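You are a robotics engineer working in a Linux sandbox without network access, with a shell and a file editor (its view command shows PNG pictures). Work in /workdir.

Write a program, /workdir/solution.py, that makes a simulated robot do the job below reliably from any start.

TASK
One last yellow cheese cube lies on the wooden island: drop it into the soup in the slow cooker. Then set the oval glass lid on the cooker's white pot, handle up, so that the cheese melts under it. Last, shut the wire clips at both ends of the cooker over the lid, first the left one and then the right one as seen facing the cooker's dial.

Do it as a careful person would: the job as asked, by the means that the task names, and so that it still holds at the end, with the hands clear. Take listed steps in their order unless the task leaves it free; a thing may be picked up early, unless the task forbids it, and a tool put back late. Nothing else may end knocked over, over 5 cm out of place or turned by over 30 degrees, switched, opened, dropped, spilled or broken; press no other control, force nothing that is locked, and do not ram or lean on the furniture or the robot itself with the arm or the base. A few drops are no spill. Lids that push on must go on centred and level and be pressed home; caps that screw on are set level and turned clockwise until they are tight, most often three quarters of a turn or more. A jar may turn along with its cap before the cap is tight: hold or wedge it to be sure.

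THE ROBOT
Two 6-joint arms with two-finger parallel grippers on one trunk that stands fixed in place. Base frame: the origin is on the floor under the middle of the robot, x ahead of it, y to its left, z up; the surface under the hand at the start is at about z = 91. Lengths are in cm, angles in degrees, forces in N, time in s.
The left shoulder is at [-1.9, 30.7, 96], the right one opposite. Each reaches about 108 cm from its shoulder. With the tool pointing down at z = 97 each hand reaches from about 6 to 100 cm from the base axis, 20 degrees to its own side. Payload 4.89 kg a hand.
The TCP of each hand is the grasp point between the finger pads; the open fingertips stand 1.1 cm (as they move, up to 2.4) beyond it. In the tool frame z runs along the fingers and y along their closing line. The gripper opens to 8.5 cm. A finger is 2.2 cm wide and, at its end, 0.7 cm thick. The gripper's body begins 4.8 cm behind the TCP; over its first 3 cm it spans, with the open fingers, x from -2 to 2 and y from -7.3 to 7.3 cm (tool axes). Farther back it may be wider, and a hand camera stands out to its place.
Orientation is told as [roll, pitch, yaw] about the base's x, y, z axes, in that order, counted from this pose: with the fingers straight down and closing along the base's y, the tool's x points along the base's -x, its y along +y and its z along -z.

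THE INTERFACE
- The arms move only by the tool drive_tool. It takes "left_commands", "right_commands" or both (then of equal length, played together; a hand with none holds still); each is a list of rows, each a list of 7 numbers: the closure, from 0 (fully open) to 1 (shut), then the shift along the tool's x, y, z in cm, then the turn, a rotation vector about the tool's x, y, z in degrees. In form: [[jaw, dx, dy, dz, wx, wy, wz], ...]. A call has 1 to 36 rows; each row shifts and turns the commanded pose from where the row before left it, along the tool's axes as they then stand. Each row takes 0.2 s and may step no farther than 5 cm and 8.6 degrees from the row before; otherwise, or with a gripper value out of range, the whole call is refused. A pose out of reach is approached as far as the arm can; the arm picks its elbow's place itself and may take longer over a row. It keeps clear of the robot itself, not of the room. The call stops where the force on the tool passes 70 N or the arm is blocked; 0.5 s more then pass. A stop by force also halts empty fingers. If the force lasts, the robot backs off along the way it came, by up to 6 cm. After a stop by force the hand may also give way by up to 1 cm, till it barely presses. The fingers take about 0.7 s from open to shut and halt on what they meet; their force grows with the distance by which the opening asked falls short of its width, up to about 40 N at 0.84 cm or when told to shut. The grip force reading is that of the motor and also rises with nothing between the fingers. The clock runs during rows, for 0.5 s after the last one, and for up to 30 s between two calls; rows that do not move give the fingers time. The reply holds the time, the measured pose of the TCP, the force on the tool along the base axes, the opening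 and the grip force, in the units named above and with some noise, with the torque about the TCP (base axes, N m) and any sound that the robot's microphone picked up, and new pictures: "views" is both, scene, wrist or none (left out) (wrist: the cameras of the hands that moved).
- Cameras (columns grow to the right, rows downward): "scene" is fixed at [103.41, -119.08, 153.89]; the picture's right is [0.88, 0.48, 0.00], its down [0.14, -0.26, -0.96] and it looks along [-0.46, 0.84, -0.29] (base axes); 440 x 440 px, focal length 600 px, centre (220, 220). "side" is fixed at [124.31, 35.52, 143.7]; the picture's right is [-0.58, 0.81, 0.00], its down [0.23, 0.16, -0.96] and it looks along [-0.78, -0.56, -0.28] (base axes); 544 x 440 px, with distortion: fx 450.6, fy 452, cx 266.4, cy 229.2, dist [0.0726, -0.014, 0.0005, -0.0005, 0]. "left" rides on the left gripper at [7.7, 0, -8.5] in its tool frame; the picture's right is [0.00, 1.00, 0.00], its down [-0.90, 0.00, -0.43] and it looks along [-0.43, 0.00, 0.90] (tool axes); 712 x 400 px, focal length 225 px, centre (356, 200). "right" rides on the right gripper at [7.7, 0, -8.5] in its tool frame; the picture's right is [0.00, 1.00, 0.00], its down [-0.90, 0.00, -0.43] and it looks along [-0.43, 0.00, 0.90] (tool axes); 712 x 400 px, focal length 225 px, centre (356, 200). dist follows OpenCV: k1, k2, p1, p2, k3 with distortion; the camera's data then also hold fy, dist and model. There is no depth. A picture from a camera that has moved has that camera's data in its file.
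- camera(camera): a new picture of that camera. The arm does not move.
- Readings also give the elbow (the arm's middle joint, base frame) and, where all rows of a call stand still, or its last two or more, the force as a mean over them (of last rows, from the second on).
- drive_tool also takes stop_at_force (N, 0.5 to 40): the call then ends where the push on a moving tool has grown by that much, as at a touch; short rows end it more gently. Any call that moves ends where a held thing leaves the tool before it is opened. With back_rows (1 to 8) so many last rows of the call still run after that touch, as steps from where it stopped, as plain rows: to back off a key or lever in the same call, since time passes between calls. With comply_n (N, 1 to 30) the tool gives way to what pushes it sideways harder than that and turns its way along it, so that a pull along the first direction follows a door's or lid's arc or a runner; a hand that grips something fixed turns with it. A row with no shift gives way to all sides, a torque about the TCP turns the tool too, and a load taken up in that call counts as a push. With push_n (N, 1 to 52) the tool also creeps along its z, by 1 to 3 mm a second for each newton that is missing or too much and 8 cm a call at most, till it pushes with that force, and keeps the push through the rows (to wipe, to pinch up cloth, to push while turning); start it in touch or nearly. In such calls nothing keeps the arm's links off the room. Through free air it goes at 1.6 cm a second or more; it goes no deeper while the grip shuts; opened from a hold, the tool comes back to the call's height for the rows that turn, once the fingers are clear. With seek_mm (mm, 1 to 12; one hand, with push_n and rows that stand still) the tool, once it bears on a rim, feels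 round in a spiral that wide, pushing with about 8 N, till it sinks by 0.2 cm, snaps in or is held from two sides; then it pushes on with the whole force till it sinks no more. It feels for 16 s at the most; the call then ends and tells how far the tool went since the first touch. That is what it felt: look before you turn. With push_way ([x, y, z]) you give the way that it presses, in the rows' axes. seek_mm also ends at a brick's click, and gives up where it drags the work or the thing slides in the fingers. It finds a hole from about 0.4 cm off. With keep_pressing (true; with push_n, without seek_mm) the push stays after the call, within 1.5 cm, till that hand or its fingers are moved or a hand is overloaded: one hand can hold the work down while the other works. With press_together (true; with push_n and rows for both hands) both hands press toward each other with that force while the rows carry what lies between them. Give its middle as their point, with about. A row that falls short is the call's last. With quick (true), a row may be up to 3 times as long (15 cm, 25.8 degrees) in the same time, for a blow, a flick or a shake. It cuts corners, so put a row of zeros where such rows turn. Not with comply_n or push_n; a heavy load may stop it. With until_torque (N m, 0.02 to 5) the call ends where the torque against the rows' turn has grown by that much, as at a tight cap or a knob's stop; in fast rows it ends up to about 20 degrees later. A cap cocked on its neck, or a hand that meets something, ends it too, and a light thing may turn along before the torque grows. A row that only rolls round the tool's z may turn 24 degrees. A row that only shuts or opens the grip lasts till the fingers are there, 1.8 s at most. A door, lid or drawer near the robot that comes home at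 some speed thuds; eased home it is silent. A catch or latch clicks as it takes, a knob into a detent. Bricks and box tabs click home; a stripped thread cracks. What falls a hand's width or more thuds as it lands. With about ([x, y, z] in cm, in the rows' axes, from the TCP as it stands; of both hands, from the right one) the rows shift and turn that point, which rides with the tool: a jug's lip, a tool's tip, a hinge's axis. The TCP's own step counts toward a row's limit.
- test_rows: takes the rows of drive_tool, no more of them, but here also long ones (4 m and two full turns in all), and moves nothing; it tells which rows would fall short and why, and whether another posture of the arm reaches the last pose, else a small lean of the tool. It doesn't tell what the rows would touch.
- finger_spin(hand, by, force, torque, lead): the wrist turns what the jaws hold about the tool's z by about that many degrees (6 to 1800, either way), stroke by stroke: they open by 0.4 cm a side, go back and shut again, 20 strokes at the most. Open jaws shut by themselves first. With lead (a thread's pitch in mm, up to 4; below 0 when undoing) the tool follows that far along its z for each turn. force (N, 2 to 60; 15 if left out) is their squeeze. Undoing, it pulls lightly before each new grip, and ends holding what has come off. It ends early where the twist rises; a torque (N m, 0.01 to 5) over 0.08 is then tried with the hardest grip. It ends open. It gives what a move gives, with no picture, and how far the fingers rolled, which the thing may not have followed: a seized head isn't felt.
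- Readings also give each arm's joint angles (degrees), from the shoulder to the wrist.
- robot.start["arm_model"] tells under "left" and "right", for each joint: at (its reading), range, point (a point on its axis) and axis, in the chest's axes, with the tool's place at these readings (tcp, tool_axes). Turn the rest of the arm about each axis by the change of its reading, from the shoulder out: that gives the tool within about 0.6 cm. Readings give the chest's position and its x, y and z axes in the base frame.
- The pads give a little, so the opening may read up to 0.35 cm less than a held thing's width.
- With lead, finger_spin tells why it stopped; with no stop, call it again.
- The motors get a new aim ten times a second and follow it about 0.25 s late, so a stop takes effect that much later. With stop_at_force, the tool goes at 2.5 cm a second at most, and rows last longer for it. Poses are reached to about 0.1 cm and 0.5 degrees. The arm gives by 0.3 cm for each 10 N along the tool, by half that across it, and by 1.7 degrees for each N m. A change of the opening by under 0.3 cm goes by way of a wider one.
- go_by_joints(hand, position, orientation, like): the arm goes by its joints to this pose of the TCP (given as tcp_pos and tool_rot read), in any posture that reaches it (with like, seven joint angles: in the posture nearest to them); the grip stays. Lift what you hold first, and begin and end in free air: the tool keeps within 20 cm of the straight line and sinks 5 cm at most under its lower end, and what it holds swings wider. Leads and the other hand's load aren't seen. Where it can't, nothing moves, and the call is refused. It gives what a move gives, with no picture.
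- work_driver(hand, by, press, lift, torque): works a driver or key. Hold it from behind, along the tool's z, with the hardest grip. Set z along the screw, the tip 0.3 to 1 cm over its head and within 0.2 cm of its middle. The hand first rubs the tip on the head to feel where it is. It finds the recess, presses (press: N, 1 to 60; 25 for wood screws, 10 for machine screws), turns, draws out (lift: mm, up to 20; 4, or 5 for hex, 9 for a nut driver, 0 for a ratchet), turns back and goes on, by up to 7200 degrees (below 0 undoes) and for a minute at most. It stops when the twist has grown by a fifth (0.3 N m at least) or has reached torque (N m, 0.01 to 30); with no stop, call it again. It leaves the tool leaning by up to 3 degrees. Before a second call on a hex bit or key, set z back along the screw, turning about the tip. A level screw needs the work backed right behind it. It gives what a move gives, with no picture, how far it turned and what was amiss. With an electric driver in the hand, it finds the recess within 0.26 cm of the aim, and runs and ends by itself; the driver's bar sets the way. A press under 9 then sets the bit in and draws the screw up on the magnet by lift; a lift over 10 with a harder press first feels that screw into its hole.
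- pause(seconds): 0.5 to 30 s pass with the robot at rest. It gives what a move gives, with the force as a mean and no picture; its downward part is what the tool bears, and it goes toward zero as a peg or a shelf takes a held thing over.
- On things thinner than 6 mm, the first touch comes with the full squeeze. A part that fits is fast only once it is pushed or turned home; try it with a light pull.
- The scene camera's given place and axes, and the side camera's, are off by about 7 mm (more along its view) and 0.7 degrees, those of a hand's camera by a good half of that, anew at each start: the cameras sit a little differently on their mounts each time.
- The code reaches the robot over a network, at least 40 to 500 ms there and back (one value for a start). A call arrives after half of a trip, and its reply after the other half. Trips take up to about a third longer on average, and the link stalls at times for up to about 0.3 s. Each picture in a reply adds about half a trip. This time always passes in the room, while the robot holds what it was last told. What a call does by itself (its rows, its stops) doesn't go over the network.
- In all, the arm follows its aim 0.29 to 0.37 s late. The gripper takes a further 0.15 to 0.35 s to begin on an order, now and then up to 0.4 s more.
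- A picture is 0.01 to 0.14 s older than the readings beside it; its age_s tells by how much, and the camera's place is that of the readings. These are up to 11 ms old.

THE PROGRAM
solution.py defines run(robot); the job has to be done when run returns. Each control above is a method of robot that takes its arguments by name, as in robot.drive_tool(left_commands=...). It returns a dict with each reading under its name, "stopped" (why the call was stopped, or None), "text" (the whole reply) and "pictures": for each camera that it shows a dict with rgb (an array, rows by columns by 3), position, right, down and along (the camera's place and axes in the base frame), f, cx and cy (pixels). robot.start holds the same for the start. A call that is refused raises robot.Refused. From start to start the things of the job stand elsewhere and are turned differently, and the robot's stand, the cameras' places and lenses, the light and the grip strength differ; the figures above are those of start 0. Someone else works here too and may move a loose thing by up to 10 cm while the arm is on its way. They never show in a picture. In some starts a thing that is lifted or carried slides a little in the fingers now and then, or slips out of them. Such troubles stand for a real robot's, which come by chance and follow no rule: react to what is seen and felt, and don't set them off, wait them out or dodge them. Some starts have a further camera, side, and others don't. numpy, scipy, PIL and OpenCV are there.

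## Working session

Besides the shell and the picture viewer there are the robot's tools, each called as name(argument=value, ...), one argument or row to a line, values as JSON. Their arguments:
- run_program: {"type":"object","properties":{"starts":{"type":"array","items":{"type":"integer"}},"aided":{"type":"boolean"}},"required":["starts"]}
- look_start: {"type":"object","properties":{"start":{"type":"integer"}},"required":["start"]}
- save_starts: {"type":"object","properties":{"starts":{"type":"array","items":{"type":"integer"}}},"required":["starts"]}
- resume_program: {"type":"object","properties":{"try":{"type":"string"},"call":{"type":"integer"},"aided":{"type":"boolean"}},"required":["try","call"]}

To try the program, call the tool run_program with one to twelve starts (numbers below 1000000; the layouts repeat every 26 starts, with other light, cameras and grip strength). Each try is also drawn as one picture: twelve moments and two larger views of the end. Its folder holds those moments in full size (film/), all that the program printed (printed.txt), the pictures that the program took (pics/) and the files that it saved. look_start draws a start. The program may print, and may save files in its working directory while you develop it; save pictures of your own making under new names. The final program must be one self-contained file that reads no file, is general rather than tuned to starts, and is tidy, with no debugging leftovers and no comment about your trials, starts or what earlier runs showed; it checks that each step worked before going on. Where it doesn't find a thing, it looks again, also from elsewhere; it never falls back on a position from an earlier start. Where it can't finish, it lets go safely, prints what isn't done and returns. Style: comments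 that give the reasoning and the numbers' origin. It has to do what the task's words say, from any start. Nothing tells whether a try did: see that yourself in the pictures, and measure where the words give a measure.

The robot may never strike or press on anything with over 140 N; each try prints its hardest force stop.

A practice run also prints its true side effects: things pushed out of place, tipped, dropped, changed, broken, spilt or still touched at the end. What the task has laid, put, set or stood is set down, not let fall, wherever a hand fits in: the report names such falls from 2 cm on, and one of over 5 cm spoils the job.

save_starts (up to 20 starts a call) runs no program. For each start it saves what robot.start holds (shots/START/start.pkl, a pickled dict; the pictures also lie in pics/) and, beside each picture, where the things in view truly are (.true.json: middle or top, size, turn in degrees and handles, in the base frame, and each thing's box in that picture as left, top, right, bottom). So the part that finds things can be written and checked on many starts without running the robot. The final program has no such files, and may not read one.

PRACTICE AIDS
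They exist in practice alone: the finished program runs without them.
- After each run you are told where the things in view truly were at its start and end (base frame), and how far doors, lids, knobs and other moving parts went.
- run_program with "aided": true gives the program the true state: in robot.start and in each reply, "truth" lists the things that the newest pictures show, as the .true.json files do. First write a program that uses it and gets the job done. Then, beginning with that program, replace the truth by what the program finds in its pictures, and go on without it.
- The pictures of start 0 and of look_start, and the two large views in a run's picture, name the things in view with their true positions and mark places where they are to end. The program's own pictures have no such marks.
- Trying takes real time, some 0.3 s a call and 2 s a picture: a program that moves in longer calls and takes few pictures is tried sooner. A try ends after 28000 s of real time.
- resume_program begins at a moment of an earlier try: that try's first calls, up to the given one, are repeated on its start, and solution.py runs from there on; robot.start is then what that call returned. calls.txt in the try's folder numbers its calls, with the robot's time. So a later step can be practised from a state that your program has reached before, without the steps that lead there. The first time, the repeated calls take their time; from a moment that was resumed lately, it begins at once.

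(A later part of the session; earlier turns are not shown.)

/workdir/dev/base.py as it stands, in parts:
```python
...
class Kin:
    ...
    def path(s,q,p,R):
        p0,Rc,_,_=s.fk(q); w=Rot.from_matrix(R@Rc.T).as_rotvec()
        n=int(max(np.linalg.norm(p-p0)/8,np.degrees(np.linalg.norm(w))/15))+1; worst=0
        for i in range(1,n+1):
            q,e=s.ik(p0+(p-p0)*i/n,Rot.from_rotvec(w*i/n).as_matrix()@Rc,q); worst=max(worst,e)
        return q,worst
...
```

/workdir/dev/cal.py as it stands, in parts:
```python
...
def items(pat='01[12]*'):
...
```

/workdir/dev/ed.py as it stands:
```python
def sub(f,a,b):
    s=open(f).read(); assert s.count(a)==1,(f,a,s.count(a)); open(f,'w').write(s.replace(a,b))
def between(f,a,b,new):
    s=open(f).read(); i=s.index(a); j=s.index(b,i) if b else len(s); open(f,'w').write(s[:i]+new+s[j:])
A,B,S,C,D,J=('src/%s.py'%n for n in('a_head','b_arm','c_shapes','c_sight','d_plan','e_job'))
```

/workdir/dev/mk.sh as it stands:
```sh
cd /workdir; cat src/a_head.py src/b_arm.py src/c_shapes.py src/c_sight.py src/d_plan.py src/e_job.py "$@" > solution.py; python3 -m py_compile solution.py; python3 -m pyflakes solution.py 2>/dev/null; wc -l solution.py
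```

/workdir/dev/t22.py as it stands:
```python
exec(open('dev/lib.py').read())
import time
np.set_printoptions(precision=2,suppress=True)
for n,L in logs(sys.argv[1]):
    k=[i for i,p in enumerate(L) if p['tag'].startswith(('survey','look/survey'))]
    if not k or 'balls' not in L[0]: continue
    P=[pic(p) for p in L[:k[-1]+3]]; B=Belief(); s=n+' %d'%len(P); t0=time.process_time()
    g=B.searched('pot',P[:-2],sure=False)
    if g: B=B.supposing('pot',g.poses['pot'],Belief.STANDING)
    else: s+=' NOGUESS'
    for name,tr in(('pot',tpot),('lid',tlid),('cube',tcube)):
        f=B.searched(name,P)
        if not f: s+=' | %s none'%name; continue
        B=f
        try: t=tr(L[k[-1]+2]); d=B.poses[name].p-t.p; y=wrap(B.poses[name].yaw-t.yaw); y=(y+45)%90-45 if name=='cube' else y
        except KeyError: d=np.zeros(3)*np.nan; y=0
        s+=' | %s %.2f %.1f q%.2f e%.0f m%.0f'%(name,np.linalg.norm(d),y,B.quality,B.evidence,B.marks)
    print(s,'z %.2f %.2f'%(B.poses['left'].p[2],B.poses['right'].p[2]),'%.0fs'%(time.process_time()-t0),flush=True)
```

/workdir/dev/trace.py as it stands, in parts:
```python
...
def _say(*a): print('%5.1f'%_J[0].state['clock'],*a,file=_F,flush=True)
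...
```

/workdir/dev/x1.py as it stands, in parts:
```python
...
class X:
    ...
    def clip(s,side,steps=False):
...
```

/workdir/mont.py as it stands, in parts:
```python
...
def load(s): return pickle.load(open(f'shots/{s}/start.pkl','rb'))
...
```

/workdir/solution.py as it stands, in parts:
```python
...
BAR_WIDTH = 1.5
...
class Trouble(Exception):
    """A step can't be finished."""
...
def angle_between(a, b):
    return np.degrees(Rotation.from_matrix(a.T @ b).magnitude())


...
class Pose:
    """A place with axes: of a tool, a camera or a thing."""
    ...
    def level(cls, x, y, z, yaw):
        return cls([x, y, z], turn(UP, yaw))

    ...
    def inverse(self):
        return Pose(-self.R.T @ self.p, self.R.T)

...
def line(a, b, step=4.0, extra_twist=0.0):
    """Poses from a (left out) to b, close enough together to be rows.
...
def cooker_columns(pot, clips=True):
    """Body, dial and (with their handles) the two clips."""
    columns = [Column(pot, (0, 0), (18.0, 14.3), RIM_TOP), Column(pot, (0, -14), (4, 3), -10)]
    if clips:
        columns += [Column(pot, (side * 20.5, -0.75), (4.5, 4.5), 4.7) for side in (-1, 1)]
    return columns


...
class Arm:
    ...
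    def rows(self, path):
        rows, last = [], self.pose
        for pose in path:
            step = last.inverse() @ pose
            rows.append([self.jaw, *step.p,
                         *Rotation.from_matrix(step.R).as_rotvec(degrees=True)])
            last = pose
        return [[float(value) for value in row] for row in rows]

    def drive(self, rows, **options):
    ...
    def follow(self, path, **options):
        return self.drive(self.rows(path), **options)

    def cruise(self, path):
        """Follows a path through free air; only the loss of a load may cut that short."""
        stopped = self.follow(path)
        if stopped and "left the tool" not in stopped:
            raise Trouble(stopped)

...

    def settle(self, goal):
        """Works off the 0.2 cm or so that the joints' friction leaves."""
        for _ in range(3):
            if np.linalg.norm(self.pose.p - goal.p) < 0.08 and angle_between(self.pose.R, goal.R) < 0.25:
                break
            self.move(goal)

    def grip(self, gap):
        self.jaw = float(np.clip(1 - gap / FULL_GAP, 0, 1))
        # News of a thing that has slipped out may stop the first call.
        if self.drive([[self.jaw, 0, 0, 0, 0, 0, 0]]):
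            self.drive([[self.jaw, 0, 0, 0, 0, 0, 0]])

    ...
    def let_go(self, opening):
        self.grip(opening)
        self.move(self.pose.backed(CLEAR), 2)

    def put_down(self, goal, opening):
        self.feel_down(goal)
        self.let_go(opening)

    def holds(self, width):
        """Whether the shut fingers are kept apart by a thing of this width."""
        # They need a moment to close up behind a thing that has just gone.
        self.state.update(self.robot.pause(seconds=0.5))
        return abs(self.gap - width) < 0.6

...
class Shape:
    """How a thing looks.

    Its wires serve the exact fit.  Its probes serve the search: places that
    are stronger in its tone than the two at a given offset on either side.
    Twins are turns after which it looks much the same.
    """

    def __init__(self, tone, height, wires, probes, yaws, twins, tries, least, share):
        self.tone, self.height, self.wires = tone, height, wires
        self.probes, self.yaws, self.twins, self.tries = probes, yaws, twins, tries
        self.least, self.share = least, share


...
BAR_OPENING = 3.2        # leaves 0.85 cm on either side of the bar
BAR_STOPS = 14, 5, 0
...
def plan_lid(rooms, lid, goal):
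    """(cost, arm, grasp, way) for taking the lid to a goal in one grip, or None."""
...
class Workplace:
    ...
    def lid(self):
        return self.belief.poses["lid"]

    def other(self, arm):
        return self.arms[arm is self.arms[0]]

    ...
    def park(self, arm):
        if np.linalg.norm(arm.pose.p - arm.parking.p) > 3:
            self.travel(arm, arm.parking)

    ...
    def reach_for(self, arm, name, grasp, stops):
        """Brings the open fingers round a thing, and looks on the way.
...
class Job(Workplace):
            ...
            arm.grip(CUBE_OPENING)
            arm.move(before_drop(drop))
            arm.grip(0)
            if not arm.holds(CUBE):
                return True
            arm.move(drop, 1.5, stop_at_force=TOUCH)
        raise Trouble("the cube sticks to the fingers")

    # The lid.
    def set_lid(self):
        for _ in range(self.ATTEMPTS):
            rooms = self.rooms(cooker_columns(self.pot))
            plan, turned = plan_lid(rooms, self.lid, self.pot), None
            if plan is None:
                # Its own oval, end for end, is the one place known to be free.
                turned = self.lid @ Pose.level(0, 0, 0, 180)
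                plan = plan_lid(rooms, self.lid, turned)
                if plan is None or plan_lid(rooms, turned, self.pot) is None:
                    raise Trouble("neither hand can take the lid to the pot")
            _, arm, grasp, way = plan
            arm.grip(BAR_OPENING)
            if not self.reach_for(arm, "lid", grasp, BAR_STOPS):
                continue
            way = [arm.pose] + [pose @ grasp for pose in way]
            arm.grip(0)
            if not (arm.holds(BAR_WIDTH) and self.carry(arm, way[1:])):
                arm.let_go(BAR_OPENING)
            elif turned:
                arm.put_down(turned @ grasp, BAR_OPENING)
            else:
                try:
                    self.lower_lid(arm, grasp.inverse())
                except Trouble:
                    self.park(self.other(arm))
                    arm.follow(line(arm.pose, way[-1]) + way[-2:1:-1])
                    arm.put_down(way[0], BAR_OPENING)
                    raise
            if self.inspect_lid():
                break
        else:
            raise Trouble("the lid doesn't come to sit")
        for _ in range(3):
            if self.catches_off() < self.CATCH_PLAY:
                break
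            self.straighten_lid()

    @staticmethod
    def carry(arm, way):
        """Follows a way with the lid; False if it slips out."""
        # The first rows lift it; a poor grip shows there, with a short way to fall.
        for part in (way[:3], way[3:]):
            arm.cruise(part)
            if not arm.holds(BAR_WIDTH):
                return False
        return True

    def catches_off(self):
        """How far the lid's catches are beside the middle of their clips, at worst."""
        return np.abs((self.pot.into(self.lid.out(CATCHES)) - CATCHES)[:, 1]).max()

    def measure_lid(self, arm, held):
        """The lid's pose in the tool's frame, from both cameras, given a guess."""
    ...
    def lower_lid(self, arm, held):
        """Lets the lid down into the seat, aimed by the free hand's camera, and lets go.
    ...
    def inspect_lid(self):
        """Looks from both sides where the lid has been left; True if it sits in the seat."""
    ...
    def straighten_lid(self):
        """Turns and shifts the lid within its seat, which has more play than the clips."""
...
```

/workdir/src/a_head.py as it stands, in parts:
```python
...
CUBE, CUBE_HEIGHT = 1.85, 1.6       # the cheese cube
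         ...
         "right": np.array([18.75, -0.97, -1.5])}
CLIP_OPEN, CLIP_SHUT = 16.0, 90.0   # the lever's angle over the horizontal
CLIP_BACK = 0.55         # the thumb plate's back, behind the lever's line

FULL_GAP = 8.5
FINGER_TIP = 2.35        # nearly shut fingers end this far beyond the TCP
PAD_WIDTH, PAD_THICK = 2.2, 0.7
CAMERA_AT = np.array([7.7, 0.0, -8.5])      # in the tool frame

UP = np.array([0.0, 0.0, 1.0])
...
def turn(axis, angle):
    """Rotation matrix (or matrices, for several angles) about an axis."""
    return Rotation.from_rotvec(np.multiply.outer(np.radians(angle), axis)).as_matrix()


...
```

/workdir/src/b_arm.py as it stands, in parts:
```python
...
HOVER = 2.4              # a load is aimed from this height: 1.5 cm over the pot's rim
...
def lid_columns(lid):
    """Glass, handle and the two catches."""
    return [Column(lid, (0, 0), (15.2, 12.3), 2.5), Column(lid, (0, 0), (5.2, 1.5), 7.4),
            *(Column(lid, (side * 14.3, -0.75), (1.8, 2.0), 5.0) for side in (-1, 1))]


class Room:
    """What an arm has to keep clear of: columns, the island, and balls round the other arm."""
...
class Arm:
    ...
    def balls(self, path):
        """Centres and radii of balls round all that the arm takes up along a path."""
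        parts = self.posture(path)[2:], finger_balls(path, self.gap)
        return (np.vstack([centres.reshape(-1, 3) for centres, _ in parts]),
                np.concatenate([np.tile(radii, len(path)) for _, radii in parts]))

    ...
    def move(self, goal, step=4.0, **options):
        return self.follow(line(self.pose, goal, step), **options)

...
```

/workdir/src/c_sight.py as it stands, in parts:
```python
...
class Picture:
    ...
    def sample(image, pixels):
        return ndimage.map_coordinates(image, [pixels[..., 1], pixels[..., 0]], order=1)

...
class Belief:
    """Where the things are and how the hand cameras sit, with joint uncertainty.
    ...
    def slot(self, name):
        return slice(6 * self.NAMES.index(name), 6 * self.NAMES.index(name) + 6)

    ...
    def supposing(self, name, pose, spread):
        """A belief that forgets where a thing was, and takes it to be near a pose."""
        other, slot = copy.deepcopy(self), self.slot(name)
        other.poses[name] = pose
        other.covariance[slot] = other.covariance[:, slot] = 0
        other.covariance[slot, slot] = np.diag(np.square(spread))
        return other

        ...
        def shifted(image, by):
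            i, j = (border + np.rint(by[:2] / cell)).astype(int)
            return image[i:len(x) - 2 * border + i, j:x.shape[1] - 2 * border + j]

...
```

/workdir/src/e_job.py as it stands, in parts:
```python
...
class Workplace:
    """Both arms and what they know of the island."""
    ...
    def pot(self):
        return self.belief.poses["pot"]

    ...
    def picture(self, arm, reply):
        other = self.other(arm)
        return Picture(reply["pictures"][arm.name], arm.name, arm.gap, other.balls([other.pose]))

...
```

```bash
cd /workdir && python3 dev/odd.py '020*'
```

```text
020_start104 cube right tilt 0 True; lid right tilt 0 True; fd[-0.03 -0.05  0.09]; 0.28
020_start112 cube right tilt 0 True; lid left tilt 0 True; fd[-0.04 -0.14  0.02]; lid right tilt 50 True; lid right tilt 50 True; fd[-0.04 -0.01  0.  ]; 0.02
      121.0 #15 FIND lid (53.02 1.30 91.00 y-103.5 t0.0) q0.90 e104 TRUE(53.0 1.4 91.05 y-104 t0)
      121.0 inspect False (3.95 -42.23 -20.79 y0.5 t0.1)
      157.2 #20 FIND lid (52.75 0.86 91.01 y-102.4 t0.0) q0.92 e103 TRUE(52.8 0.9 91.05 y-102 t0)
      157.2 inspect False (4.43 -42.38 -20.78 y1.6 t0.1)
020_start120 cube right tilt 0 True; lid right tilt 10 False; lid right tilt 10 True; fd[-0.09 -0.03  0.14]; 0.11
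       73.8 #12 confirm lid False (30.97 0.11 91.00 y92.7 t0.0) q0.91 e46 TRUE(32.3 -9.7 91.05 y93 t0)
       75.4 #13 FIND lid (32.33 -9.66 91.00 y93.4 t0.0) q0.92 e41 TRUE(32.3 -9.7 91.05 y93 t0)
020_start121 cube right tilt 0 True; lid right tilt 20 True; lid right tilt 20 False; lid right tilt 20 True; fd[-0.   -0.02  0.1 ]; 0.20
       93.0 #15 FIND lid (36.13 5.58 91.01 y-89.8 t0.0) q0.93 e111 TRUE(36.1 5.6 91.05 y-90 t0)
       93.0 inspect False (-4.35 -46.37 -20.75 y14.4 t0.1)
      106.1 #17 confirm lid False (36.11 5.59 91.02 y-89.8 t0.0) q0.92 e45 TRUE(37.8 -1.2 91.05 y-89 t0)
      107.8 #18 FIND lid (37.91 -1.60 91.00 y-89.1 t0.0) q0.95 e44 TRUE(37.9 -1.6 91.05 y-89 t0)
020_start122 cube right tilt 0 True; lid right tilt 10 True; fd[ 0.03 -0.06  0.13]; 0.29
020_start123 cube right tilt 0 True; lid right tilt 10 True; fd[0.08 0.02 0.13]; 0.27
020_start124 cube right tilt 0 True; lid right tilt 10 True; fd[0.05 0.   0.08]; 0.29
020_start125 cube right tilt 0 True; lid right tilt 10 True; fd[ 0.06 -0.01  0.12]; 0.18
020_start127 cube right tilt 0 True; lid right tilt 30 True; fd[-0.08  0.06  0.14]; 0.26
       95.0 #13 confirm lid True (51.64 -1.22 90.97 y-93.3 t0.1) q0.67 e10 TRUE(51.6 -1.2 91.05 y-93 t0)
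020_start128 cube right tilt 0 True; lid right tilt 10 False; lid right tilt 10 True; fd[-0.   -0.08  0.09]; 0.37; lid right tilt 15 True; 0.13
       86.2 #12 confirm lid False (42.09 -13.05 91.02 y-90.0 t0.0) q0.92 e45 TRUE(38.6 -17.8 91.05 y-90 t0)
       94.5 #14 FIND lid (38.76 -17.89 91.00 y-90.4 t0.0) q0.95 e73 TRUE(38.6 -17.8 91.05 y-90 t0)
      173.4 #27 confirm lid True (80.13 -30.16 111.79 y-105.1 t0.1) q0.63 e8 TRUE(80.0 -30.1 111.75 y-105 t0)
      193.7 STRAIGHTENED
020_start129 cube right tilt 0 True; lid right tilt 10 True; fd[0.   0.14 0.05]; 0.12
```

View /workdir/runs/020_start112/film.png

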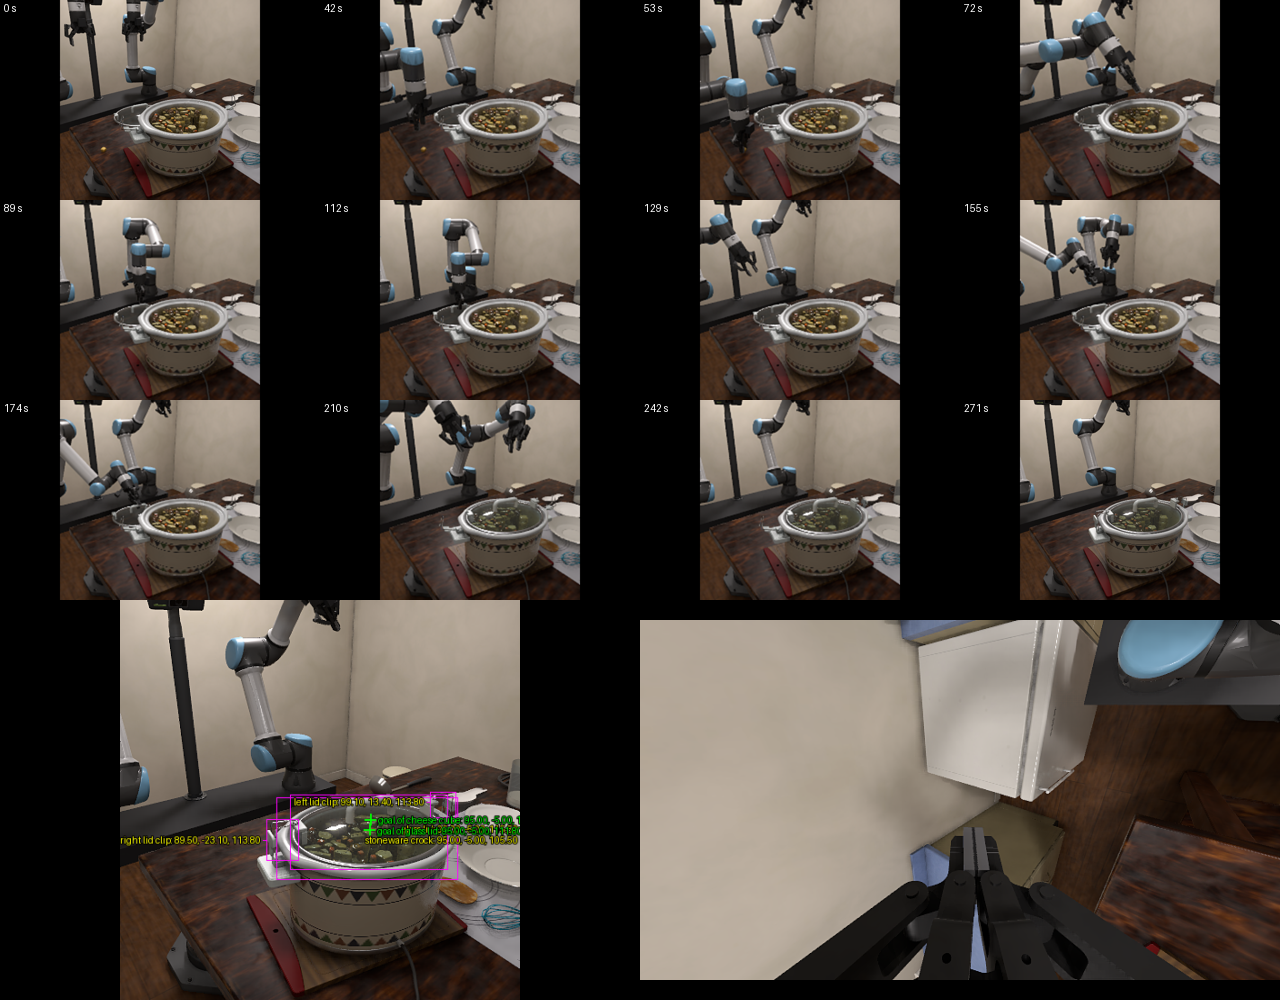

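save_starts(
  starts=[900001,812345,777777,654321,543210,432109,321098,210987,109876,98765,87654,76543,65432,54321,43210,32109,21098,10987,9876,8765],
)

```text
shots/900001: start.pkl, pics/000_scene.true.json, pics/000_right.true.json, pics/000_left.true.json, pics/000_side.true.json
shots/812345: start.pkl, pics/000_scene.true.json, pics/000_right.true.json, pics/000_left.true.json, pics/000_side.true.json
shots/777777: start.pkl, pics/000_scene.true.json, pics/000_right.true.json, pics/000_left.true.json, pics/000_side.true.json
shots/654321: start.pkl, pics/000_scene.true.json, pics/000_right.true.json, pics/000_left.true.json, pics/000_side.true.json
shots/543210: start.pkl, pics/000_scene.true.json, pics/000_right.true.json, pics/000_left.true.json, pics/000_side.true.json
shots/432109: start.pkl, pics/000_scene.true.json, pics/000_right.true.json, pics/000_left.true.json, pics/000_side.true.json
shots/321098: start.pkl, pics/000_scene.true.json, pics/000_right.true.json, pics/000_left.true.json, pics/000_side.true.json
shots/210987: start.pkl, pics/000_scene.true.json, pics/000_right.true.json, pics/000_left.true.json, pics/000_side.true.json
shots/109876: start.pkl, pics/000_scene.true.json, pics/000_right.true.json, pics/000_left.true.json, pics/000_side.true.json
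shots/98765: start.pkl, pics/000_scene.true.json, pics/000_right.true.json, pics/000_left.true.json, pics/000_side.true.json
shots/87654: start.pkl, pics/000_scene.true.json, pics/000_right.true.json, pics/000_left.true.json, pics/000_side.true.json
shots/76543: start.pkl, pics/000_scene.true.json, pics/000_right.true.json, pics/000_left.true.json, pics/000_side.true.json
shots/65432: start.pkl, pics/000_scene.true.json, pics/000_right.true.json, pics/000_left.true.json, pics/000_side.true.json
shots/54321: start.pkl, pics/000_scene.true.json, pics/000_right.true.json, pics/000_left.true.json, pics/000_side.true.json
shots/43210: start.pkl, pics/000_scene.true.json, pics/000_right.true.json, pics/000_left.true.json, pics/000_side.true.json
shots/32109: start.pkl, pics/000_scene.true.json, pics/000_right.true.json, pics/000_left.true.json, pics/000_side.true.json
shots/21098: start.pkl, pics/000_scene.true.json, pics/000_right.true.json, pics/000_left.true.json, pics/000_side.true.json
shots/10987: start.pkl, pics/000_scene.true.json, pics/000_right.true.json, pics/000_left.true.json, pics/000_side.true.json
shots/9876: start.pkl, pics/000_scene.true.json, pics/000_right.true.json, pics/000_left.true.json, pics/000_side.true.json
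shots/8765: start.pkl, pics/000_scene.true.json, pics/000_right.true.json, pics/000_left.true.json, pics/000_side.true.json
```

```bash
cd /workdir && python3 - <<'E'
import pickle,glob,collections,numpy as np
C=collections.Counter()
for f in glob.glob('shots/*/start.pkl'):
    s=pickle.load(open(f,'rb'))
    for h in('left','right'):
        p=s['pictures'][h]; C[(h,p['rgb'].shape,p['f'],p['cx'],p['cy'],tuple(sorted(p)))]+=1
    C[('chest',tuple(np.round(s['chest position']).tolist()))]+=1
    C[('tcp',round(s['left_tcp_pos'][2]),round(s['right_tcp_pos'][2]),round(s['left_tcp_pos'][1]/5)*5,round(s['right_tcp_pos'][1]/5)*5)]+=1
for f in glob.glob('runs/0[12]*/log.pkl'):
    L=pickle.load(open(f,'rb'))
    for p in L[:2]: C[('log',p['rgb'].shape,p['f'],p['cx'],p['cy'],'dist' in p)]+=1
for k,v in sorted(C.items(),key=str): print(v,k)
E
```

```text
46 ('chest', (0.0, 0.0, 96.0))
46 ('left', (400, 712, 3), 225.0, 356.0, 200.0, ('age_s', 'along', 'cx', 'cy', 'down', 'f', 'position', 'rgb', 'right'))
94 ('log', (400, 712, 3), 225.0, 356.0, 200.0, False)
46 ('right', (400, 712, 3), 225.0, 356.0, 200.0, ('age_s', 'along', 'cx', 'cy', 'down', 'f', 'position', 'rgb', 'right'))
1 ('tcp', 132, 132, -5, -35)
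2 ('tcp', 132, 132, 0, -30)
4 ('tcp', 132, 132, 10, -20)
1 ('tcp', 132, 132, 10, -30)
3 ('tcp', 132, 132, 15, -15)
1 ('tcp', 132, 132, 15, -20)
1 ('tcp', 132, 132, 5, -20)
5 ('tcp', 132, 132, 5, -30)
1 ('tcp', 132, 134, 5, -35)
2 ('tcp', 132, 135, -5, -30)
1 ('tcp', 132, 135, 0, -30)
1 ('tcp', 132, 136, 10, -15)
3 ('tcp', 132, 136, 10, -20)
1 ('tcp', 132, 137, 10, -15)
1 ('tcp', 132, 137, 10, -20)
1 ('tcp', 132, 137, 10, -30)
1 ('tcp', 132, 137, 15, -20)
1 ('tcp', 132, 137, 5, -30)
1 ('tcp', 132, 139, 0, -35)
1 ('tcp', 135, 132, 5, -20)
1 ('tcp', 135, 135, 15, -15)
1 ('tcp', 136, 132, 0, -35)
1 ('tcp', 136, 132, 0, -40)
1 ('tcp', 136, 132, 10, -20)
1 ('tcp', 136, 137, 10, -15)
2 ('tcp', 137, 132, 10, -15)
1 ('tcp', 137, 132, 10, -20)
1 ('tcp', 137, 132, 15, -20)
1 ('tcp', 137, 132, 5, -15)
1 ('tcp', 137, 136, 15, -20)
1 ('tcp', 137, 137, 15, -15)
1 ('tcp', 137, 138, 15, -20)
```

```bash
cd /workdir && cp -r src /tmp/src_020 && python3 - <<'E'
exec(open('dev/ed.py').read())
between(J,"    # The lid.\n","    def catches_off(self):",'''    # The lid.
    def set_lid(self):
        for _ in range(self.ATTEMPTS):
            if self.move_lid() and self.inspect_lid():
                break
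        else:
            raise Trouble("the lid doesn't come to sit")
        for _ in range(3):
            if self.catches_off() < self.CATCH_PLAY:
                break
            self.straighten_lid()

    def move_lid(self):
        """Takes the lid to the pot, or turns it so that it can be; False if it wasn't touched."""
        rooms = self.rooms(cooker_columns(self.pot))
        plan, turned = plan_lid(rooms, self.lid, self.pot), None
        if plan is None:
            # Its own oval, end for end, is the one place known to be free.
            turned = self.lid @ Pose.level(0, 0, 0, 180)
            plan = plan_lid(rooms, self.lid, turned)
            if plan is None or plan_lid(rooms, turned, self.pot) is None:
                raise Trouble("neither hand can take the lid to the pot")
        _, arm, grasp, way = plan
        arm.grip(BAR_OPENING)
        if not self.reach_for(arm, "lid", grasp, BAR_STOPS):
            return False
        way = [arm.pose] + [pose @ grasp for pose in way]
        arm.grip(0)
        try:
            if arm.holds(BAR_WIDTH):
                arm.cruise(way[1:])
            if not arm.holds(BAR_WIDTH):
                arm.let_go(BAR_OPENING)
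            elif turned:
                arm.put_down(turned @ grasp, BAR_OPENING)
            else:
                self.lower_lid(arm, grasp.inverse())
        except Trouble:
            if arm.holds(BAR_WIDTH):
                self.park(self.other(arm))
                arm.retrace(way[1:])
                arm.put_down(way[0], BAR_OPENING)
            raise
        return True

''')
sub(B,'''        rows, last = [], self.pose
        for pose in path:
            step = last.inverse() @ pose
            rows.append([self.jaw, *step.p,
                         *Rotation.from_matrix(step.R).as_rotvec(degrees=True)])
            last = pose
        return [[float(value) for value in row] for row in rows]
''','''        """The rows for a path; a step that is too long for one row is cut up."""
        poses = [self.pose]
        for pose in path:
            poses += line(poses[-1], pose, 4.8)
        steps = [last.inverse() @ pose for last, pose in zip(poses, poses[1:])]
        return [[self.jaw, *step.p.tolist(),
                 *Rotation.from_matrix(step.R).as_rotvec(degrees=True).tolist()] for step in steps]
''')
sub(B,'''    def settle(self, goal):
        """Works off the 0.2 cm or so that the joints' friction leaves."""
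        for _ in range(3):
            if np.linalg.norm(self.pose.p - goal.p) < 0.08 and angle_between(self.pose.R, goal.R) < 0.25:
                break
''','''    def retrace(self, path):
        """Goes back to the beginning of a path, from where it is nearest."""
        apart = [np.linalg.norm(pose.p - self.pose.p) + angle_between(pose.R, self.pose.R) / 5
                 for pose in path]
        self.follow(path[np.argmin(apart)::-1])

    def settle(self, goal):
        """Works off the 0.2 cm or so that the joints' friction leaves."""
        for _ in range(3):
            if (np.linalg.norm(self.pose.p - goal.p) < 0.08
                    and angle_between(self.pose.R, goal.R) < 0.25):
                break
''')
sub(S,'''    Twins are turns after which it looks much the same.
    """
''','''    The search runs over its yaws, at its height over the island, and fits
    the best few places (tries).  Twins are turns after which it looks much
    the same.  It counts as seen where a share of its outline is met; a view
    of less than the least length (cm) counts as one of that length.
    """
''')
for f in (A,B,S,C,D,J):
    s=open(f).read().strip('\n')+'\n'
    open(f,'w').write(s+('' if f==J else '\n\n'))
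E
sh dev/mk.sh; awk 'length>100{print FILENAME": "FNR": "$0}' src/*.py
python3 - <<'E'
import ast,re
s=open('/workdir/solution.py').read(); t=ast.parse(s); names=set()
for n in ast.walk(t):
    if isinstance(n,(ast.FunctionDef,ast.ClassDef)): names.add(n.name)
    if isinstance(n,ast.Name) and isinstance(n.ctx,ast.Store): names.add(n.id)
    if isinstance(n,ast.Attribute) and isinstance(n.ctx,ast.Store): names.add(n.attr)
print([n for n in names if len(re.findall(r'\b'+n+r'\b',s))<2 and not n.startswith('__')])
for f in ast.walk(t):
    if isinstance(f,ast.FunctionDef):
        st={n.id for n in ast.walk(f) if isinstance(n,ast.Name) and isinstance(n.ctx,ast.Store)}|{a.arg for a in f.args.args}
        ld={n.id for n in ast.walk(f) if isinstance(n,ast.Name) and isinstance(n.ctx,ast.Load)}
        if st-ld-{'_','self','cls'}: print(f.name,st-ld-{'_'})
E
```

```text
1378 solution.py
src/c_sight.py: 71:         between = np.clip((after - before) / np.maximum(4 * peak - 2 * (before + after), 1e-6), -1, 1)
src/c_sight.py: 142:         jacobian[:, self.slot(picture.hand)] = -np.hstack([slope, np.radians(np.cross(local, slope))])
src/c_sight.py: 147:         trust = np.clip(contrast / 40, 0, 1) * np.clip(1 - (offsets / (0.8 * reach)) ** 2, 0, 1) ** 2
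src/c_sight.py: 203:             strong = ndimage.maximum_filter(picture.sample(ndimage.maximum_filter(tone, 2), pixels), 3)
src/c_sight.py: 210:                         beside = np.maximum(shifted(plain, place + offset), shifted(plain, place - offset))
src/c_sight.py: 240:         there = [fit for fit in fits if np.linalg.norm(fit.poses[name].p - best.poses[name].p) < 2.5]
src/e_job.py: 26:         return cooker_columns(self.pot) + (lid_columns(self.lid) if "lid" in self.belief.poses else [])
src/e_job.py: 35:         return {arm: Room(columns, self.island_front, self.other(arm).balls([self.other(arm).parking]))
['CLIP_OPEN', 'PAD_THICK', 'run']
candidates {'score'}
```

```bash
cd /workdir && python3 - <<'E'
exec(open('dev/ed.py').read())
sub(A,"CLIP_OPEN, CLIP_SHUT = 16.0, 90.0   # the lever's angle over the horizontal\n","CLIP_SHUT = 90.0         # the lever's angle over the horizontal; open, it rests at 16\n")
sub(A,"""FULL_GAP = 8.5
FINGER_TIP = 2.35        # nearly shut fingers end this far beyond the TCP
PAD_WIDTH, PAD_THICK = 2.2, 0.7
""","""# The gripper, from the robot's description.
FULL_GAP = 8.5
FINGER_TIP = 2.35        # nearly shut fingers end this far beyond the TCP
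PAD_WIDTH = 2.2
""")
sub(C,"""        between = np.clip((after - before) / np.maximum(4 * peak - 2 * (before + after), 1e-6), -1, 1)
""","""        # The top of a parabola through the peak and its neighbours.
        bend = np.maximum(2 * peak - before - after, 1e-6)
        between = np.clip((after - before) / (2 * bend), -1, 1)
""")
sub(C,"""        jacobian[:, self.slot(picture.hand)] = -np.hstack([slope, np.radians(np.cross(local, slope))])
        jacobian[:, self.slot(name)] = np.hstack([own, np.radians(np.cross(points, own))])
""","""        for owner, arm, push in ((picture.hand, local, -slope), (name, points, own)):
            jacobian[:, self.slot(owner)] = np.hstack([push, np.radians(np.cross(arm, push))])
""".replace("arm, push","lever, push"))
sub(C,"""        trust = np.clip(contrast / 40, 0, 1) * np.clip(1 - (offsets / (0.8 * reach)) ** 2, 0, 1) ** 2
""","""        # Faint edges (the grain is some 5 grey levels) and far ones count less.
        nearness = np.clip(1 - (offsets / (0.8 * reach)) ** 2, 0, 1)
        trust = np.clip(contrast / 40, 0, 1) * nearness ** 2
""")
sub(C,"""            strong = ndimage.maximum_filter(picture.sample(ndimage.maximum_filter(tone, 2), pixels), 3)
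""","""            strong = picture.sample(ndimage.maximum_filter(tone, 2), pixels)
            strong = ndimage.maximum_filter(strong, 3)
""")
sub(C,"""                        beside = np.maximum(shifted(plain, place + offset), shifted(plain, place - offset))
""","""                        beside = np.maximum(shifted(plain, place + offset),
                                            shifted(plain, place - offset))
                        # 15 grey levels may be grain or wood; 75 are a full answer.
""")
sub(C,"""        there = [fit for fit in fits if np.linalg.norm(fit.poses[name].p - best.poses[name].p) < 2.5]
""","""        there = [fit for fit in fits
                 if np.linalg.norm(fit.poses[name].p - best.poses[name].p) < self.FAR]
""")
sub(J,"""        return cooker_columns(self.pot) + (lid_columns(self.lid) if "lid" in self.belief.poses else [])
""","""        columns = cooker_columns(self.pot)
        return columns + lid_columns(self.lid) if "lid" in self.belief.poses else columns
""")
sub(J,"""        return {arm: Room(columns, self.island_front, self.other(arm).balls([self.other(arm).parking]))
                for arm in self.arms}
""","""        return {arm: Room(columns, self.island_front, other.balls([other.parking]))
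                for arm, other in zip(self.arms, self.arms[::-1])}
""")
E
sh dev/mk.sh; awk 'length>100{print FILENAME": "FNR": "$0}' src/*.py; python3 dev/t22.py '020_start12[01]'; cat dev/feas.py
```

```text
1388 solution.py
020_start120 6 | pot 0.21 0.0 q0.93 e222 m54 | lid 0.19 -0.2 q0.95 e118 m16 | cube 0.15 8.7 q1.00 e7 m0 z 0.07 -0.65 12s
020_start121 6 | pot 0.11 -0.2 q0.93 e190 m54 | lid 0.16 -0.5 q0.93 e121 m16 | cube 0.13 5.0 q1.00 e7 m0 z -0.28 0.21 12s
import types,json,time
exec(open('dev/lib.py').read())
rng=np.random.default_rng(int(sys.argv[1]) if len(sys.argv)>1 else 0)
spots=[(0.6,np.array([-4,4,SOUP])),(.9,np.array([-3,4,SOUP])),(1.1,np.array([-1,1,SOUP]))]
for s in range(26):
    st=pickle.load(open(f'shots/{s}/start.pkl','rb')); T={}
    for f in glob.glob(f'shots/{s}/pics/*.true.json'):
        for t in json.load(open(f))['things']: T.setdefault(t['name'],t)
    rb=types.SimpleNamespace(start=st); arms=[Arm(rb,h,dict(st)) for h in('left','right')]
    pot=Pose.level(*T['stoneware crock']['centre'][:2],111.8,-104); lid=Pose.level(*T['glass lid']['centre'][:2],91,T['glass lid']['yaw']); cube=Pose.level(*T['cheese cube']['centre'],T['cheese cube']['yaw'])
    if len(sys.argv)>1:
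        lid=Pose.level(*(lid.p+heading(rng.uniform(0,360))*10)[:2],91,lid.yaw+rng.uniform(-15,15)); cube=cube.shifted(heading(rng.uniform(0,360))*10)
    rooms=lambda cols:{a:Room(cols,pot.p[0]-52,arms[a is arms[0]].balls([arms[a is arms[0]].parking])) for a in arms}
    t=time.time(); R=rooms(cooker_columns(pot)+lid_columns(lid))
    b=plan_cube(R,cube,pot,spots); out=f'{s:2d} pot {pot.p[:2]} cube '+('NONE %s %s'%(cube.p.round(),lid.into(cube.p).round()) if b is None else '%.1f %s t%.0f'%(b[0],b[1].name,b[2].tilt))
    if b: d=plan_drop(b[1],R[b[1]],pot,spots)[1]; out+=' drop t%.0f %s'%(d.tilt,pot.into(d.backed(-1.65).p).round(1))
    R=rooms(cooker_columns(pot)); b=plan_lid(R,lid,pot)
    if b is None:
        l2=lid@Pose.level(0,0,0,180); b0=plan_lid(R,lid,l2); out+=' TWO '+('NONE' if b0 is None else b0[1].name); b=plan_lid(R,l2,pot)
    out+=' | lid '+('NONE %s'%lid.p.round() if b is None else '%.1f %s t%.0f'%(b[0],b[1].name,b[2].tilt))
    b=plan_lid(R,pot@Pose.level(.5,.5,.5,3),pot); out+=' re '+('NONE' if b is None else '%.1f'%b[0])
    for side in('left','right'):
        b=plan_clip(rooms(cooker_columns(pot,False)+lid_columns(pot)),pot,side); out+=f' | {side} '+('NONE' if b is None else '%.1f %s %s'%(b[0],b[1].name[0],b[2]))
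    print(out,'%.1fs'%(time.time()-t))
```

```bash
cd /workdir && cat > dev/mkinj.py <<'E'
import pickle,sys
M={}
for a in sys.argv[1:]:
    s,f=a.split(':'); st=pickle.load(open(f'shots/{s}/start.pkl','rb')); M[f+'_'+s]=list(st['left_tcp_pos'])+list(st['right_tcp_pos'])
open('/tmp/inj.py','w').write(f'_M={M!r}\n'+'''
def _once(cls,name,before,nth=1):
    f=getattr(cls,name); n=[0]
    def g(self,*a,**k):
        n[0]+=1
        if n[0]==nth:
            _say('INJECT at',name); r=before(self,*a,**k)
            if r is not None: return r
        return f(self,*a,**k)
    setattr(cls,name,g)
def _shift(j,name,by,yaw=0):
    p=j.belief.poses[name]; j.belief.poses[name]=Pose(p.p+by,turn(UP,yaw)@p.R)
def _fault(F):
    if 'A' in F:
        def drop(j,arm,spots): arm.grip(4.5); arm.grip(CUBE-.7)
        _once(Job,'deliver_cube',drop)
    if 'B' in F:
        f=Workplace.survey
        def sv(j): r=f(j); _shift(j,'cube',[3,-8,0],20); return r
        Workplace.survey=sv
    if 'C' in F: _once(Job,'deliver_cube',lambda j,*a:_shift(j,'pot',[-3,7,0],8))
    if 'H' in F: _once(Job,'set_lid',lambda j,*a:_shift(j,'pot',[-4,-7,0],-8))
    if 'I' in F:
        def both(j,*a): _shift(j,'pot',[2,7,0],6); j.belief.poses['lid']=j.pot
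        _once(Job,'shut_clip',both)
    if 'D' in F or 'J' in F:
        def rim(j,arm,held):
            j.belief=j.belief.supposing('lid',arm.pose@held,Belief.LOOSE); t=j.pot@(Pose.level(0.3,1.4,0,4) if 'D' in F else Pose.level(-1.2,-0.5,0,-9))
            arm.cruise(line(arm.pose,t.shifted(UP*HOVER)@held.inverse(),2)); arm.put_down(t@held.inverse(),BAR_OPENING); j.belief=j.belief.supposing('lid',j.pot,Belief.LOOSE); return 1
        _once(Job,'lower_lid',rim)
    if 'E' in F:
        def skew(j,side):
            _,arm,grasp,_=plan_lid(j.rooms(cooker_columns(j.pot)),j.lid,j.pot); arm.grip(BAR_OPENING); j.reach_for(arm,'lid',grasp,BAR_STOPS); t=j.pot@Pose.level(0,0,0,2.8)
            arm.grip(0); arm.move(arm.pose.shifted(UP*.4)); arm.settle(t.shifted(UP*.4)@grasp); arm.move(t@grasp); arm.let_go(BAR_OPENING)
        _once(Job,'shut_clip',skew)
    if 'F' in F:
        def bad(j,*a): raise Trouble('injected')
        _once(Job,'measure_lid',bad,2)
_run2=run
def run(robot):
    v=np.r_[robot.start['left_tcp_pos'],robot.start['right_tcp_pos']]; k=min(_M,key=lambda k:np.abs(v-_M[k]).max()); print('FAULT',k); _fault(k.split('_')[0]); _run2(robot)
''')
E
python3 - <<'E'
for s in [900001, 812345, 777777, 654321, 543210, 432109, 321098, 210987, 109876, 98765, 87654, 76543, 65432, 54321, 43210, 32109, 21098, 10987, 9876, 8765]: print(s,s%26,end='; ')
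E
python3 dev/mkinj.py 900001:AE 812345:BD 777777:CJ 654321:H 543210:I 432109:F; sh dev/mk.sh dev/trace.py /tmp/inj.py
```

```text
900001 11; 812345 1; 777777 13; 654321 5; 543210 18; 432109 15; 321098 24; 210987 23; 109876 0; 98765 17; 87654 8; 76543 25; 65432 16; 54321 7; 43210 24; 32109 25; 21098 12; 10987 15; 9876 22; 8765 3; 1476 solution.py
```

run_program(
  starts=[900001,812345,777777,654321,543210,432109],
  aided=true,
)

```text
start 900001: the program ran to its end; ended at 354 s after 177 calls; force stops 0; side effects: none; picture: runs/022_start900001/film.png
truly, at the start (base frame, cm): cheese cube middle [51.7, -54.1, 91.8], turned -113.0 degrees; stoneware crock middle [90.0, -30.0, 105.5], turned -104.0 degrees; glass lid middle [48.2, -11.5, 94.8], turned -83.0 degrees; crock rim top [90.0, -30.0, 111.8], turned -104.0 degrees; left lid clip middle [94.8, -8.4, 111.1], turned to 16.0 degrees (shut 90.0, open 16.0); right lid clip middle [83.7, -51.2, 111.1], turned to 16.0 degrees (shut 90.0, open 16.0)
truly, at the end (base frame, cm): cheese cube middle [51.6, -53.8, 91.8], turned -102.0 degrees; stoneware crock middle [90.0, -30.0, 105.5], turned -104.0 degrees; glass lid middle [90.1, -29.8, 115.5], turned -104.0 degrees; crock rim top [90.0, -30.0, 111.8], turned -104.0 degrees; left lid clip middle [94.1, -11.6, 113.8], turned to 90.0 degrees (shut 90.0, open 16.0); right lid clip middle [84.5, -48.1, 113.8], turned to 90.0 degrees (shut 90.0, open 16.0)
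truly, parts that move: left lid clip turns from 90 (shut) to 16 (open) degrees: 16 at the start, 16 to 90 on the way, 90 at the end; right lid clip turns from 90 (shut) to 16 (open) degrees: 16 at the start, 16 to 90 on the way, 90 at the end; heat dial turns from 0 (shut) to 180 (open) degrees: 60 at the start, 60 to 60 on the way, 60 at the end
FAULT AE_900001
Done: cheese in the soup.
Done: lid on the pot.
Done: left clip shut.
Done: right clip shut.

start 812345: the program ran to its end; ended at 193 s after 111 calls; force stops 0; side effects: none; picture: runs/022_start812345/film.png
truly, at the start (base frame, cm): cheese cube middle [47.6, -19.8, 91.8], turned -67.0 degrees; stoneware crock middle [70.0, -10.0, 105.5], turned -104.0 degrees; glass lid middle [32.0, 7.0, 94.8], turned -90.0 degrees; crock rim top [70.0, -10.0, 111.8], turned -104.0 degrees; left lid clip middle [74.8, 11.6, 111.1], turned to 16.0 degrees (shut 90.0, open 16.0); right lid clip middle [63.7, -31.2, 111.1], turned to 16.0 degrees (shut 90.0, open 16.0); carrot piece middle [60.5, -16.8, 109.6], turned -104.0 degrees; beef crumble middle [60.3, -15.6, 109.3], turned -104.0 degrees; potato chunk middle [60.3, -12.3, 109.3], turned -104.0 degrees; beef crumble middle [61.7, -17.4, 109.6], turned -104.0 degrees; beef crumble middle [60.3, -10.7, 109.6], turned -104.0 degrees; beef crumble middle [62.8, -18.2, 109.9], turned -104.0 degrees; melting cheese piece middle [60.3, -7.2, 109.3], turned -104.0 degrees; beef crumble middle [63.8, -19.8, 109.9], turned -104.0 degrees; beef crumble middle [61.4, -5.5, 109.4], turned -104.0 degrees; beef crumble middle [62.2, -9.8, 109.8], turned -104.0 degrees
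truly, at the end (base frame, cm): cheese cube middle [76.1, -7.4, 100.1], turned 67.0 degrees; stoneware crock middle [70.0, -10.0, 105.5], turned -104.0 degrees; glass lid middle [69.8, -10.0, 115.5], turned -104.0 degrees; crock rim top [70.0, -10.0, 111.8], turned -104.0 degrees; left lid clip middle [74.1, 8.4, 113.8], turned to 90.0 degrees (shut 90.0, open 16.0); right lid clip middle [64.5, -28.1, 113.8], turned to 90.0 degrees (shut 90.0, open 16.0)
truly, parts that move: left lid clip turns from 90 (shut) to 16 (open) degrees: 16 at the start, 16 to 90 on the way, 90 at the end; right lid clip turns from 90 (shut) to 16 (open) degrees: 16 at the start, 16 to 90 on the way, 90 at the end; heat dial turns from 0 (shut) to 180 (open) degrees: 60 at the start, 60 to 60 on the way, 60 at the end
FAULT BD_812345
Done: cheese in the soup.
Done: lid on the pot.
Done: left clip shut.
Done: right clip shut.

start 777777: the program ran to its end; ended at 245 s after 113 calls; force stops 0; side effects: none; picture: runs/022_start777777/film.png
truly, at the start (base frame, cm): cheese cube middle [45.9, -41.7, 91.8], turned -14.0 degrees; stoneware crock middle [90.0, -30.0, 105.5], turned -104.0 degrees; glass lid middle [47.9, -19.8, 94.8], turned 0.0 degrees; crock rim top [90.0, -30.0, 111.8], turned -104.0 degrees; left lid clip middle [94.8, -8.4, 111.1], turned to 16.0 degrees (shut 90.0, open 16.0); right lid clip middle [83.7, -51.2, 111.1], turned to 16.0 degrees (shut 90.0, open 16.0)
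truly, at the end (base frame, cm): cheese cube middle [95.4, -26.1, 100.1], turned 65.0 degrees; stoneware crock middle [90.0, -30.0, 105.5], turned -104.0 degrees; glass lid middle [90.0, -30.0, 115.5], turned -105.0 degrees; crock rim top [90.0, -30.0, 111.8], turned -104.0 degrees; left lid clip middle [94.0, -11.6, 113.8], turned to 90.0 degrees (shut 90.0, open 16.0); right lid clip middle [84.5, -48.1, 113.8], turned to 90.0 degrees (shut 90.0, open 16.0)
truly, parts that move: left lid clip turns from 90 (shut) to 16 (open) degrees: 16 at the start, 16 to 90 on the way, 90 at the end; right lid clip turns from 90 (shut) to 16 (open) degrees: 16 at the start, 16 to 90 on the way, 90 at the end; heat dial turns from 0 (shut) to 180 (open) degrees: 60 at the start, 60 to 60 on the way, 60 at the end
FAULT CJ_777777
Done: cheese in the soup.
Done: lid on the pot.
Done: left clip shut.
Done: right clip shut.

start 654321: the program ran to its end; ended at 344 s after 130 calls; force stops 0; side effects: cooker lid was dropped, not set down; glass lid was let fall 9 cm into its place; picture: runs/022_start654321/film.png
truly, at the start (base frame, cm): cheese cube middle [45.3, -19.5, 91.8], turned -166.0 degrees; stoneware crock middle [70.0, -10.0, 105.5], turned -104.0 degrees; glass lid middle [33.5, 5.7, 94.8], turned 85.0 degrees; crock rim top [70.0, -10.0, 111.8], turned -104.0 degrees; left lid clip middle [74.8, 11.6, 111.1], turned to 16.0 degrees (shut 90.0, open 16.0); right lid clip middle [63.7, -31.2, 111.1], turned to 16.0 degrees (shut 90.0, open 16.0); potato chunk middle [60.3, -12.3, 109.3], turned -104.0 degrees; beef crumble middle [60.3, -10.7, 109.6], turned -104.0 degrees; beef crumble middle [61.7, -17.4, 109.6], turned -104.0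 degrees; beef crumble middle [62.8, -18.2, 109.9], turned -104.0 degrees; beef crumble middle [62.2, -9.8, 109.8], turned -104.0 degrees; potato chunk middle [62.7, -12.8, 109.3], turned -104.0 degrees; beef crumble middle [61.4, -5.5, 109.4], turned -104.0 degrees; beef crumble middle [63.8, -19.8, 109.9], turned -104.0 degrees; potato chunk middle [63.6, -15.8, 109.4], turned -104.0 degrees; potato chunk middle [63.3, -5.2, 109.7], turned -104.0 degrees
truly, at the end (base frame, cm): cheese cube middle [75.8, -7.3, 100.1], turned -11.0 degrees; stoneware crock middle [70.0, -10.0, 105.5], turned -104.0 degrees; glass lid middle [67.7, -24.9, 117.4], turned -79.0 degrees; crock rim top [70.0, -10.0, 111.8], turned -104.0 degrees; left lid clip middle [74.8, 11.6, 111.1], turned to 16.0 degrees (shut 90.0, open 16.0); right lid clip middle [63.7, -31.2, 111.1], turned to 16.0 degrees (shut 90.0, open 16.0)
truly, parts that move: left lid clip turns from 90 (shut) to 16 (open) degrees: 16 at the start, 16 to 16 on the way, 16 at the end; right lid clip turns from 90 (shut) to 16 (open) degrees: 16 at the start, 16 to 16 on the way, 16 at the end; heat dial turns from 0 (shut) to 180 (open) degrees: 60 at the start, 60 to 60 on the way, 60 at the end
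FAULT H_654321
Done: cheese in the soup.
Stopped: the lid can't be found.  Not done: lid on the pot, left clip shut, right clip shut.

start 543210: the program ran to its end; ended at 267 s after 133 calls; force stops 0; side effects: none; picture: runs/022_start543210/film.png
truly, at the start (base frame, cm): cheese cube middle [43.8, -10.7, 91.8], turned -7.0 degrees; stoneware crock middle [70.0, -10.0, 105.5], turned -104.0 degrees; glass lid middle [27.6, -0.6, 94.8], turned -93.0 degrees; crock rim top [70.0, -10.0, 111.8], turned -104.0 degrees; left lid clip middle [74.8, 11.6, 111.1], turned to 16.0 degrees (shut 90.0, open 16.0); right lid clip middle [63.7, -31.2, 111.1], turned to 16.0 degrees (shut 90.0, open 16.0); beef crumble middle [61.4, -5.5, 109.4], turned -104.0 degrees; potato chunk middle [63.3, -5.2, 109.7], turned -104.0 degrees; potato chunk middle [65.1, -1.5, 109.5], turned -104.0 degrees; beef crumble middle [60.3, -10.7, 109.6], turned -104.0 degrees; beef crumble middle [62.2, -9.8, 109.8], turned -104.0 degrees; beef crumble middle [63.7, -7.7, 109.6], turned -104.0 degrees; potato chunk middle [60.3, -12.3, 109.3], turned -104.0 degrees; melting cheese piece middle [63.2, -9.0, 109.5], turned -104.0 degrees; carrot piece middle [65.9, -3.9, 109.6], turned -104.0 degrees; potato chunk middle [65.8, -6.0, 109.7], turned -104.0 degrees
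truly, at the end (base frame, cm): cheese cube middle [75.9, -7.0, 100.1], turned 63.0 degrees; stoneware crock middle [70.0, -10.0, 105.5], turned -104.0 degrees; glass lid middle [70.0, -10.0, 115.5], turned -104.0 degrees; crock rim top [70.0, -10.0, 111.8], turned -104.0 degrees; left lid clip middle [74.1, 8.4, 113.8], turned to 90.0 degrees (shut 90.0, open 16.0); right lid clip middle [64.5, -28.1, 113.8], turned to 90.0 degrees (shut 90.0, open 16.0)
truly, parts that move: left lid clip turns from 90 (shut) to 16 (open) degrees: 16 at the start, 16 to 90 on the way, 90 at the end; right lid clip turns from 90 (shut) to 16 (open) degrees: 16 at the start, 16 to 90 on the way, 90 at the end; heat dial turns from 0 (shut) to 180 (open) degrees: 60 at the start, 60 to 60 on the way, 60 at the end
FAULT I_543210
Done: cheese in the soup.
Done: lid on the pot.
Done: left clip shut.
Done: right clip shut.

start 432109: the program ran to its end; ended at 125 s after 58 calls; force stops 0; side effects: none; picture: runs/022_start432109/film.png
truly, at the start (base frame, cm): cheese cube middle [51.8, -7.8, 91.8], turned 80.0 degrees; stoneware crock middle [80.0, 0.0, 105.5], turned -104.0 degrees; glass lid middle [41.1, 16.4, 94.8], turned 74.0 degrees; crock rim top [80.0, 0.0, 111.8], turned -104.0 degrees; left lid clip middle [84.8, 21.6, 111.1], turned to 16.0 degrees (shut 90.0, open 16.0); right lid clip middle [73.7, -21.2, 111.1], turned to 16.0 degrees (shut 90.0, open 16.0)
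truly, at the end (base frame, cm): cheese cube middle [86.1, 2.7, 100.1], turned 59.0 degrees; stoneware crock middle [80.0, 0.0, 105.5], turned -104.0 degrees; glass lid middle [41.0, 16.5, 94.8], turned 75.0 degrees; crock rim top [80.0, 0.0, 111.8], turned -104.0 degrees; left lid clip middle [84.8, 21.6, 111.1], turned to 16.0 degrees (shut 90.0, open 16.0); right lid clip middle [73.7, -21.2, 111.1], turned to 16.0 degrees (shut 90.0, open 16.0)
truly, parts that move: left lid clip turns from 90 (shut) to 16 (open) degrees: 16 at the start, 16 to 16 on the way, 16 at the end; right lid clip turns from 90 (shut) to 16 (open) degrees: 16 at the start, 16 to 16 on the way, 16 at the end; heat dial turns from 0 (shut) to 180 (open) degrees: 60 at the start, 60 to 60 on the way, 60 at the end
FAULT F_432109
Done: cheese in the soup.
Stopped: injected.  Not done: lid on the pot, left clip shut, right clip shut.
```

```bash
cd /workdir && python3 dev/odd.py '021*'
```

```text
(no output)
```

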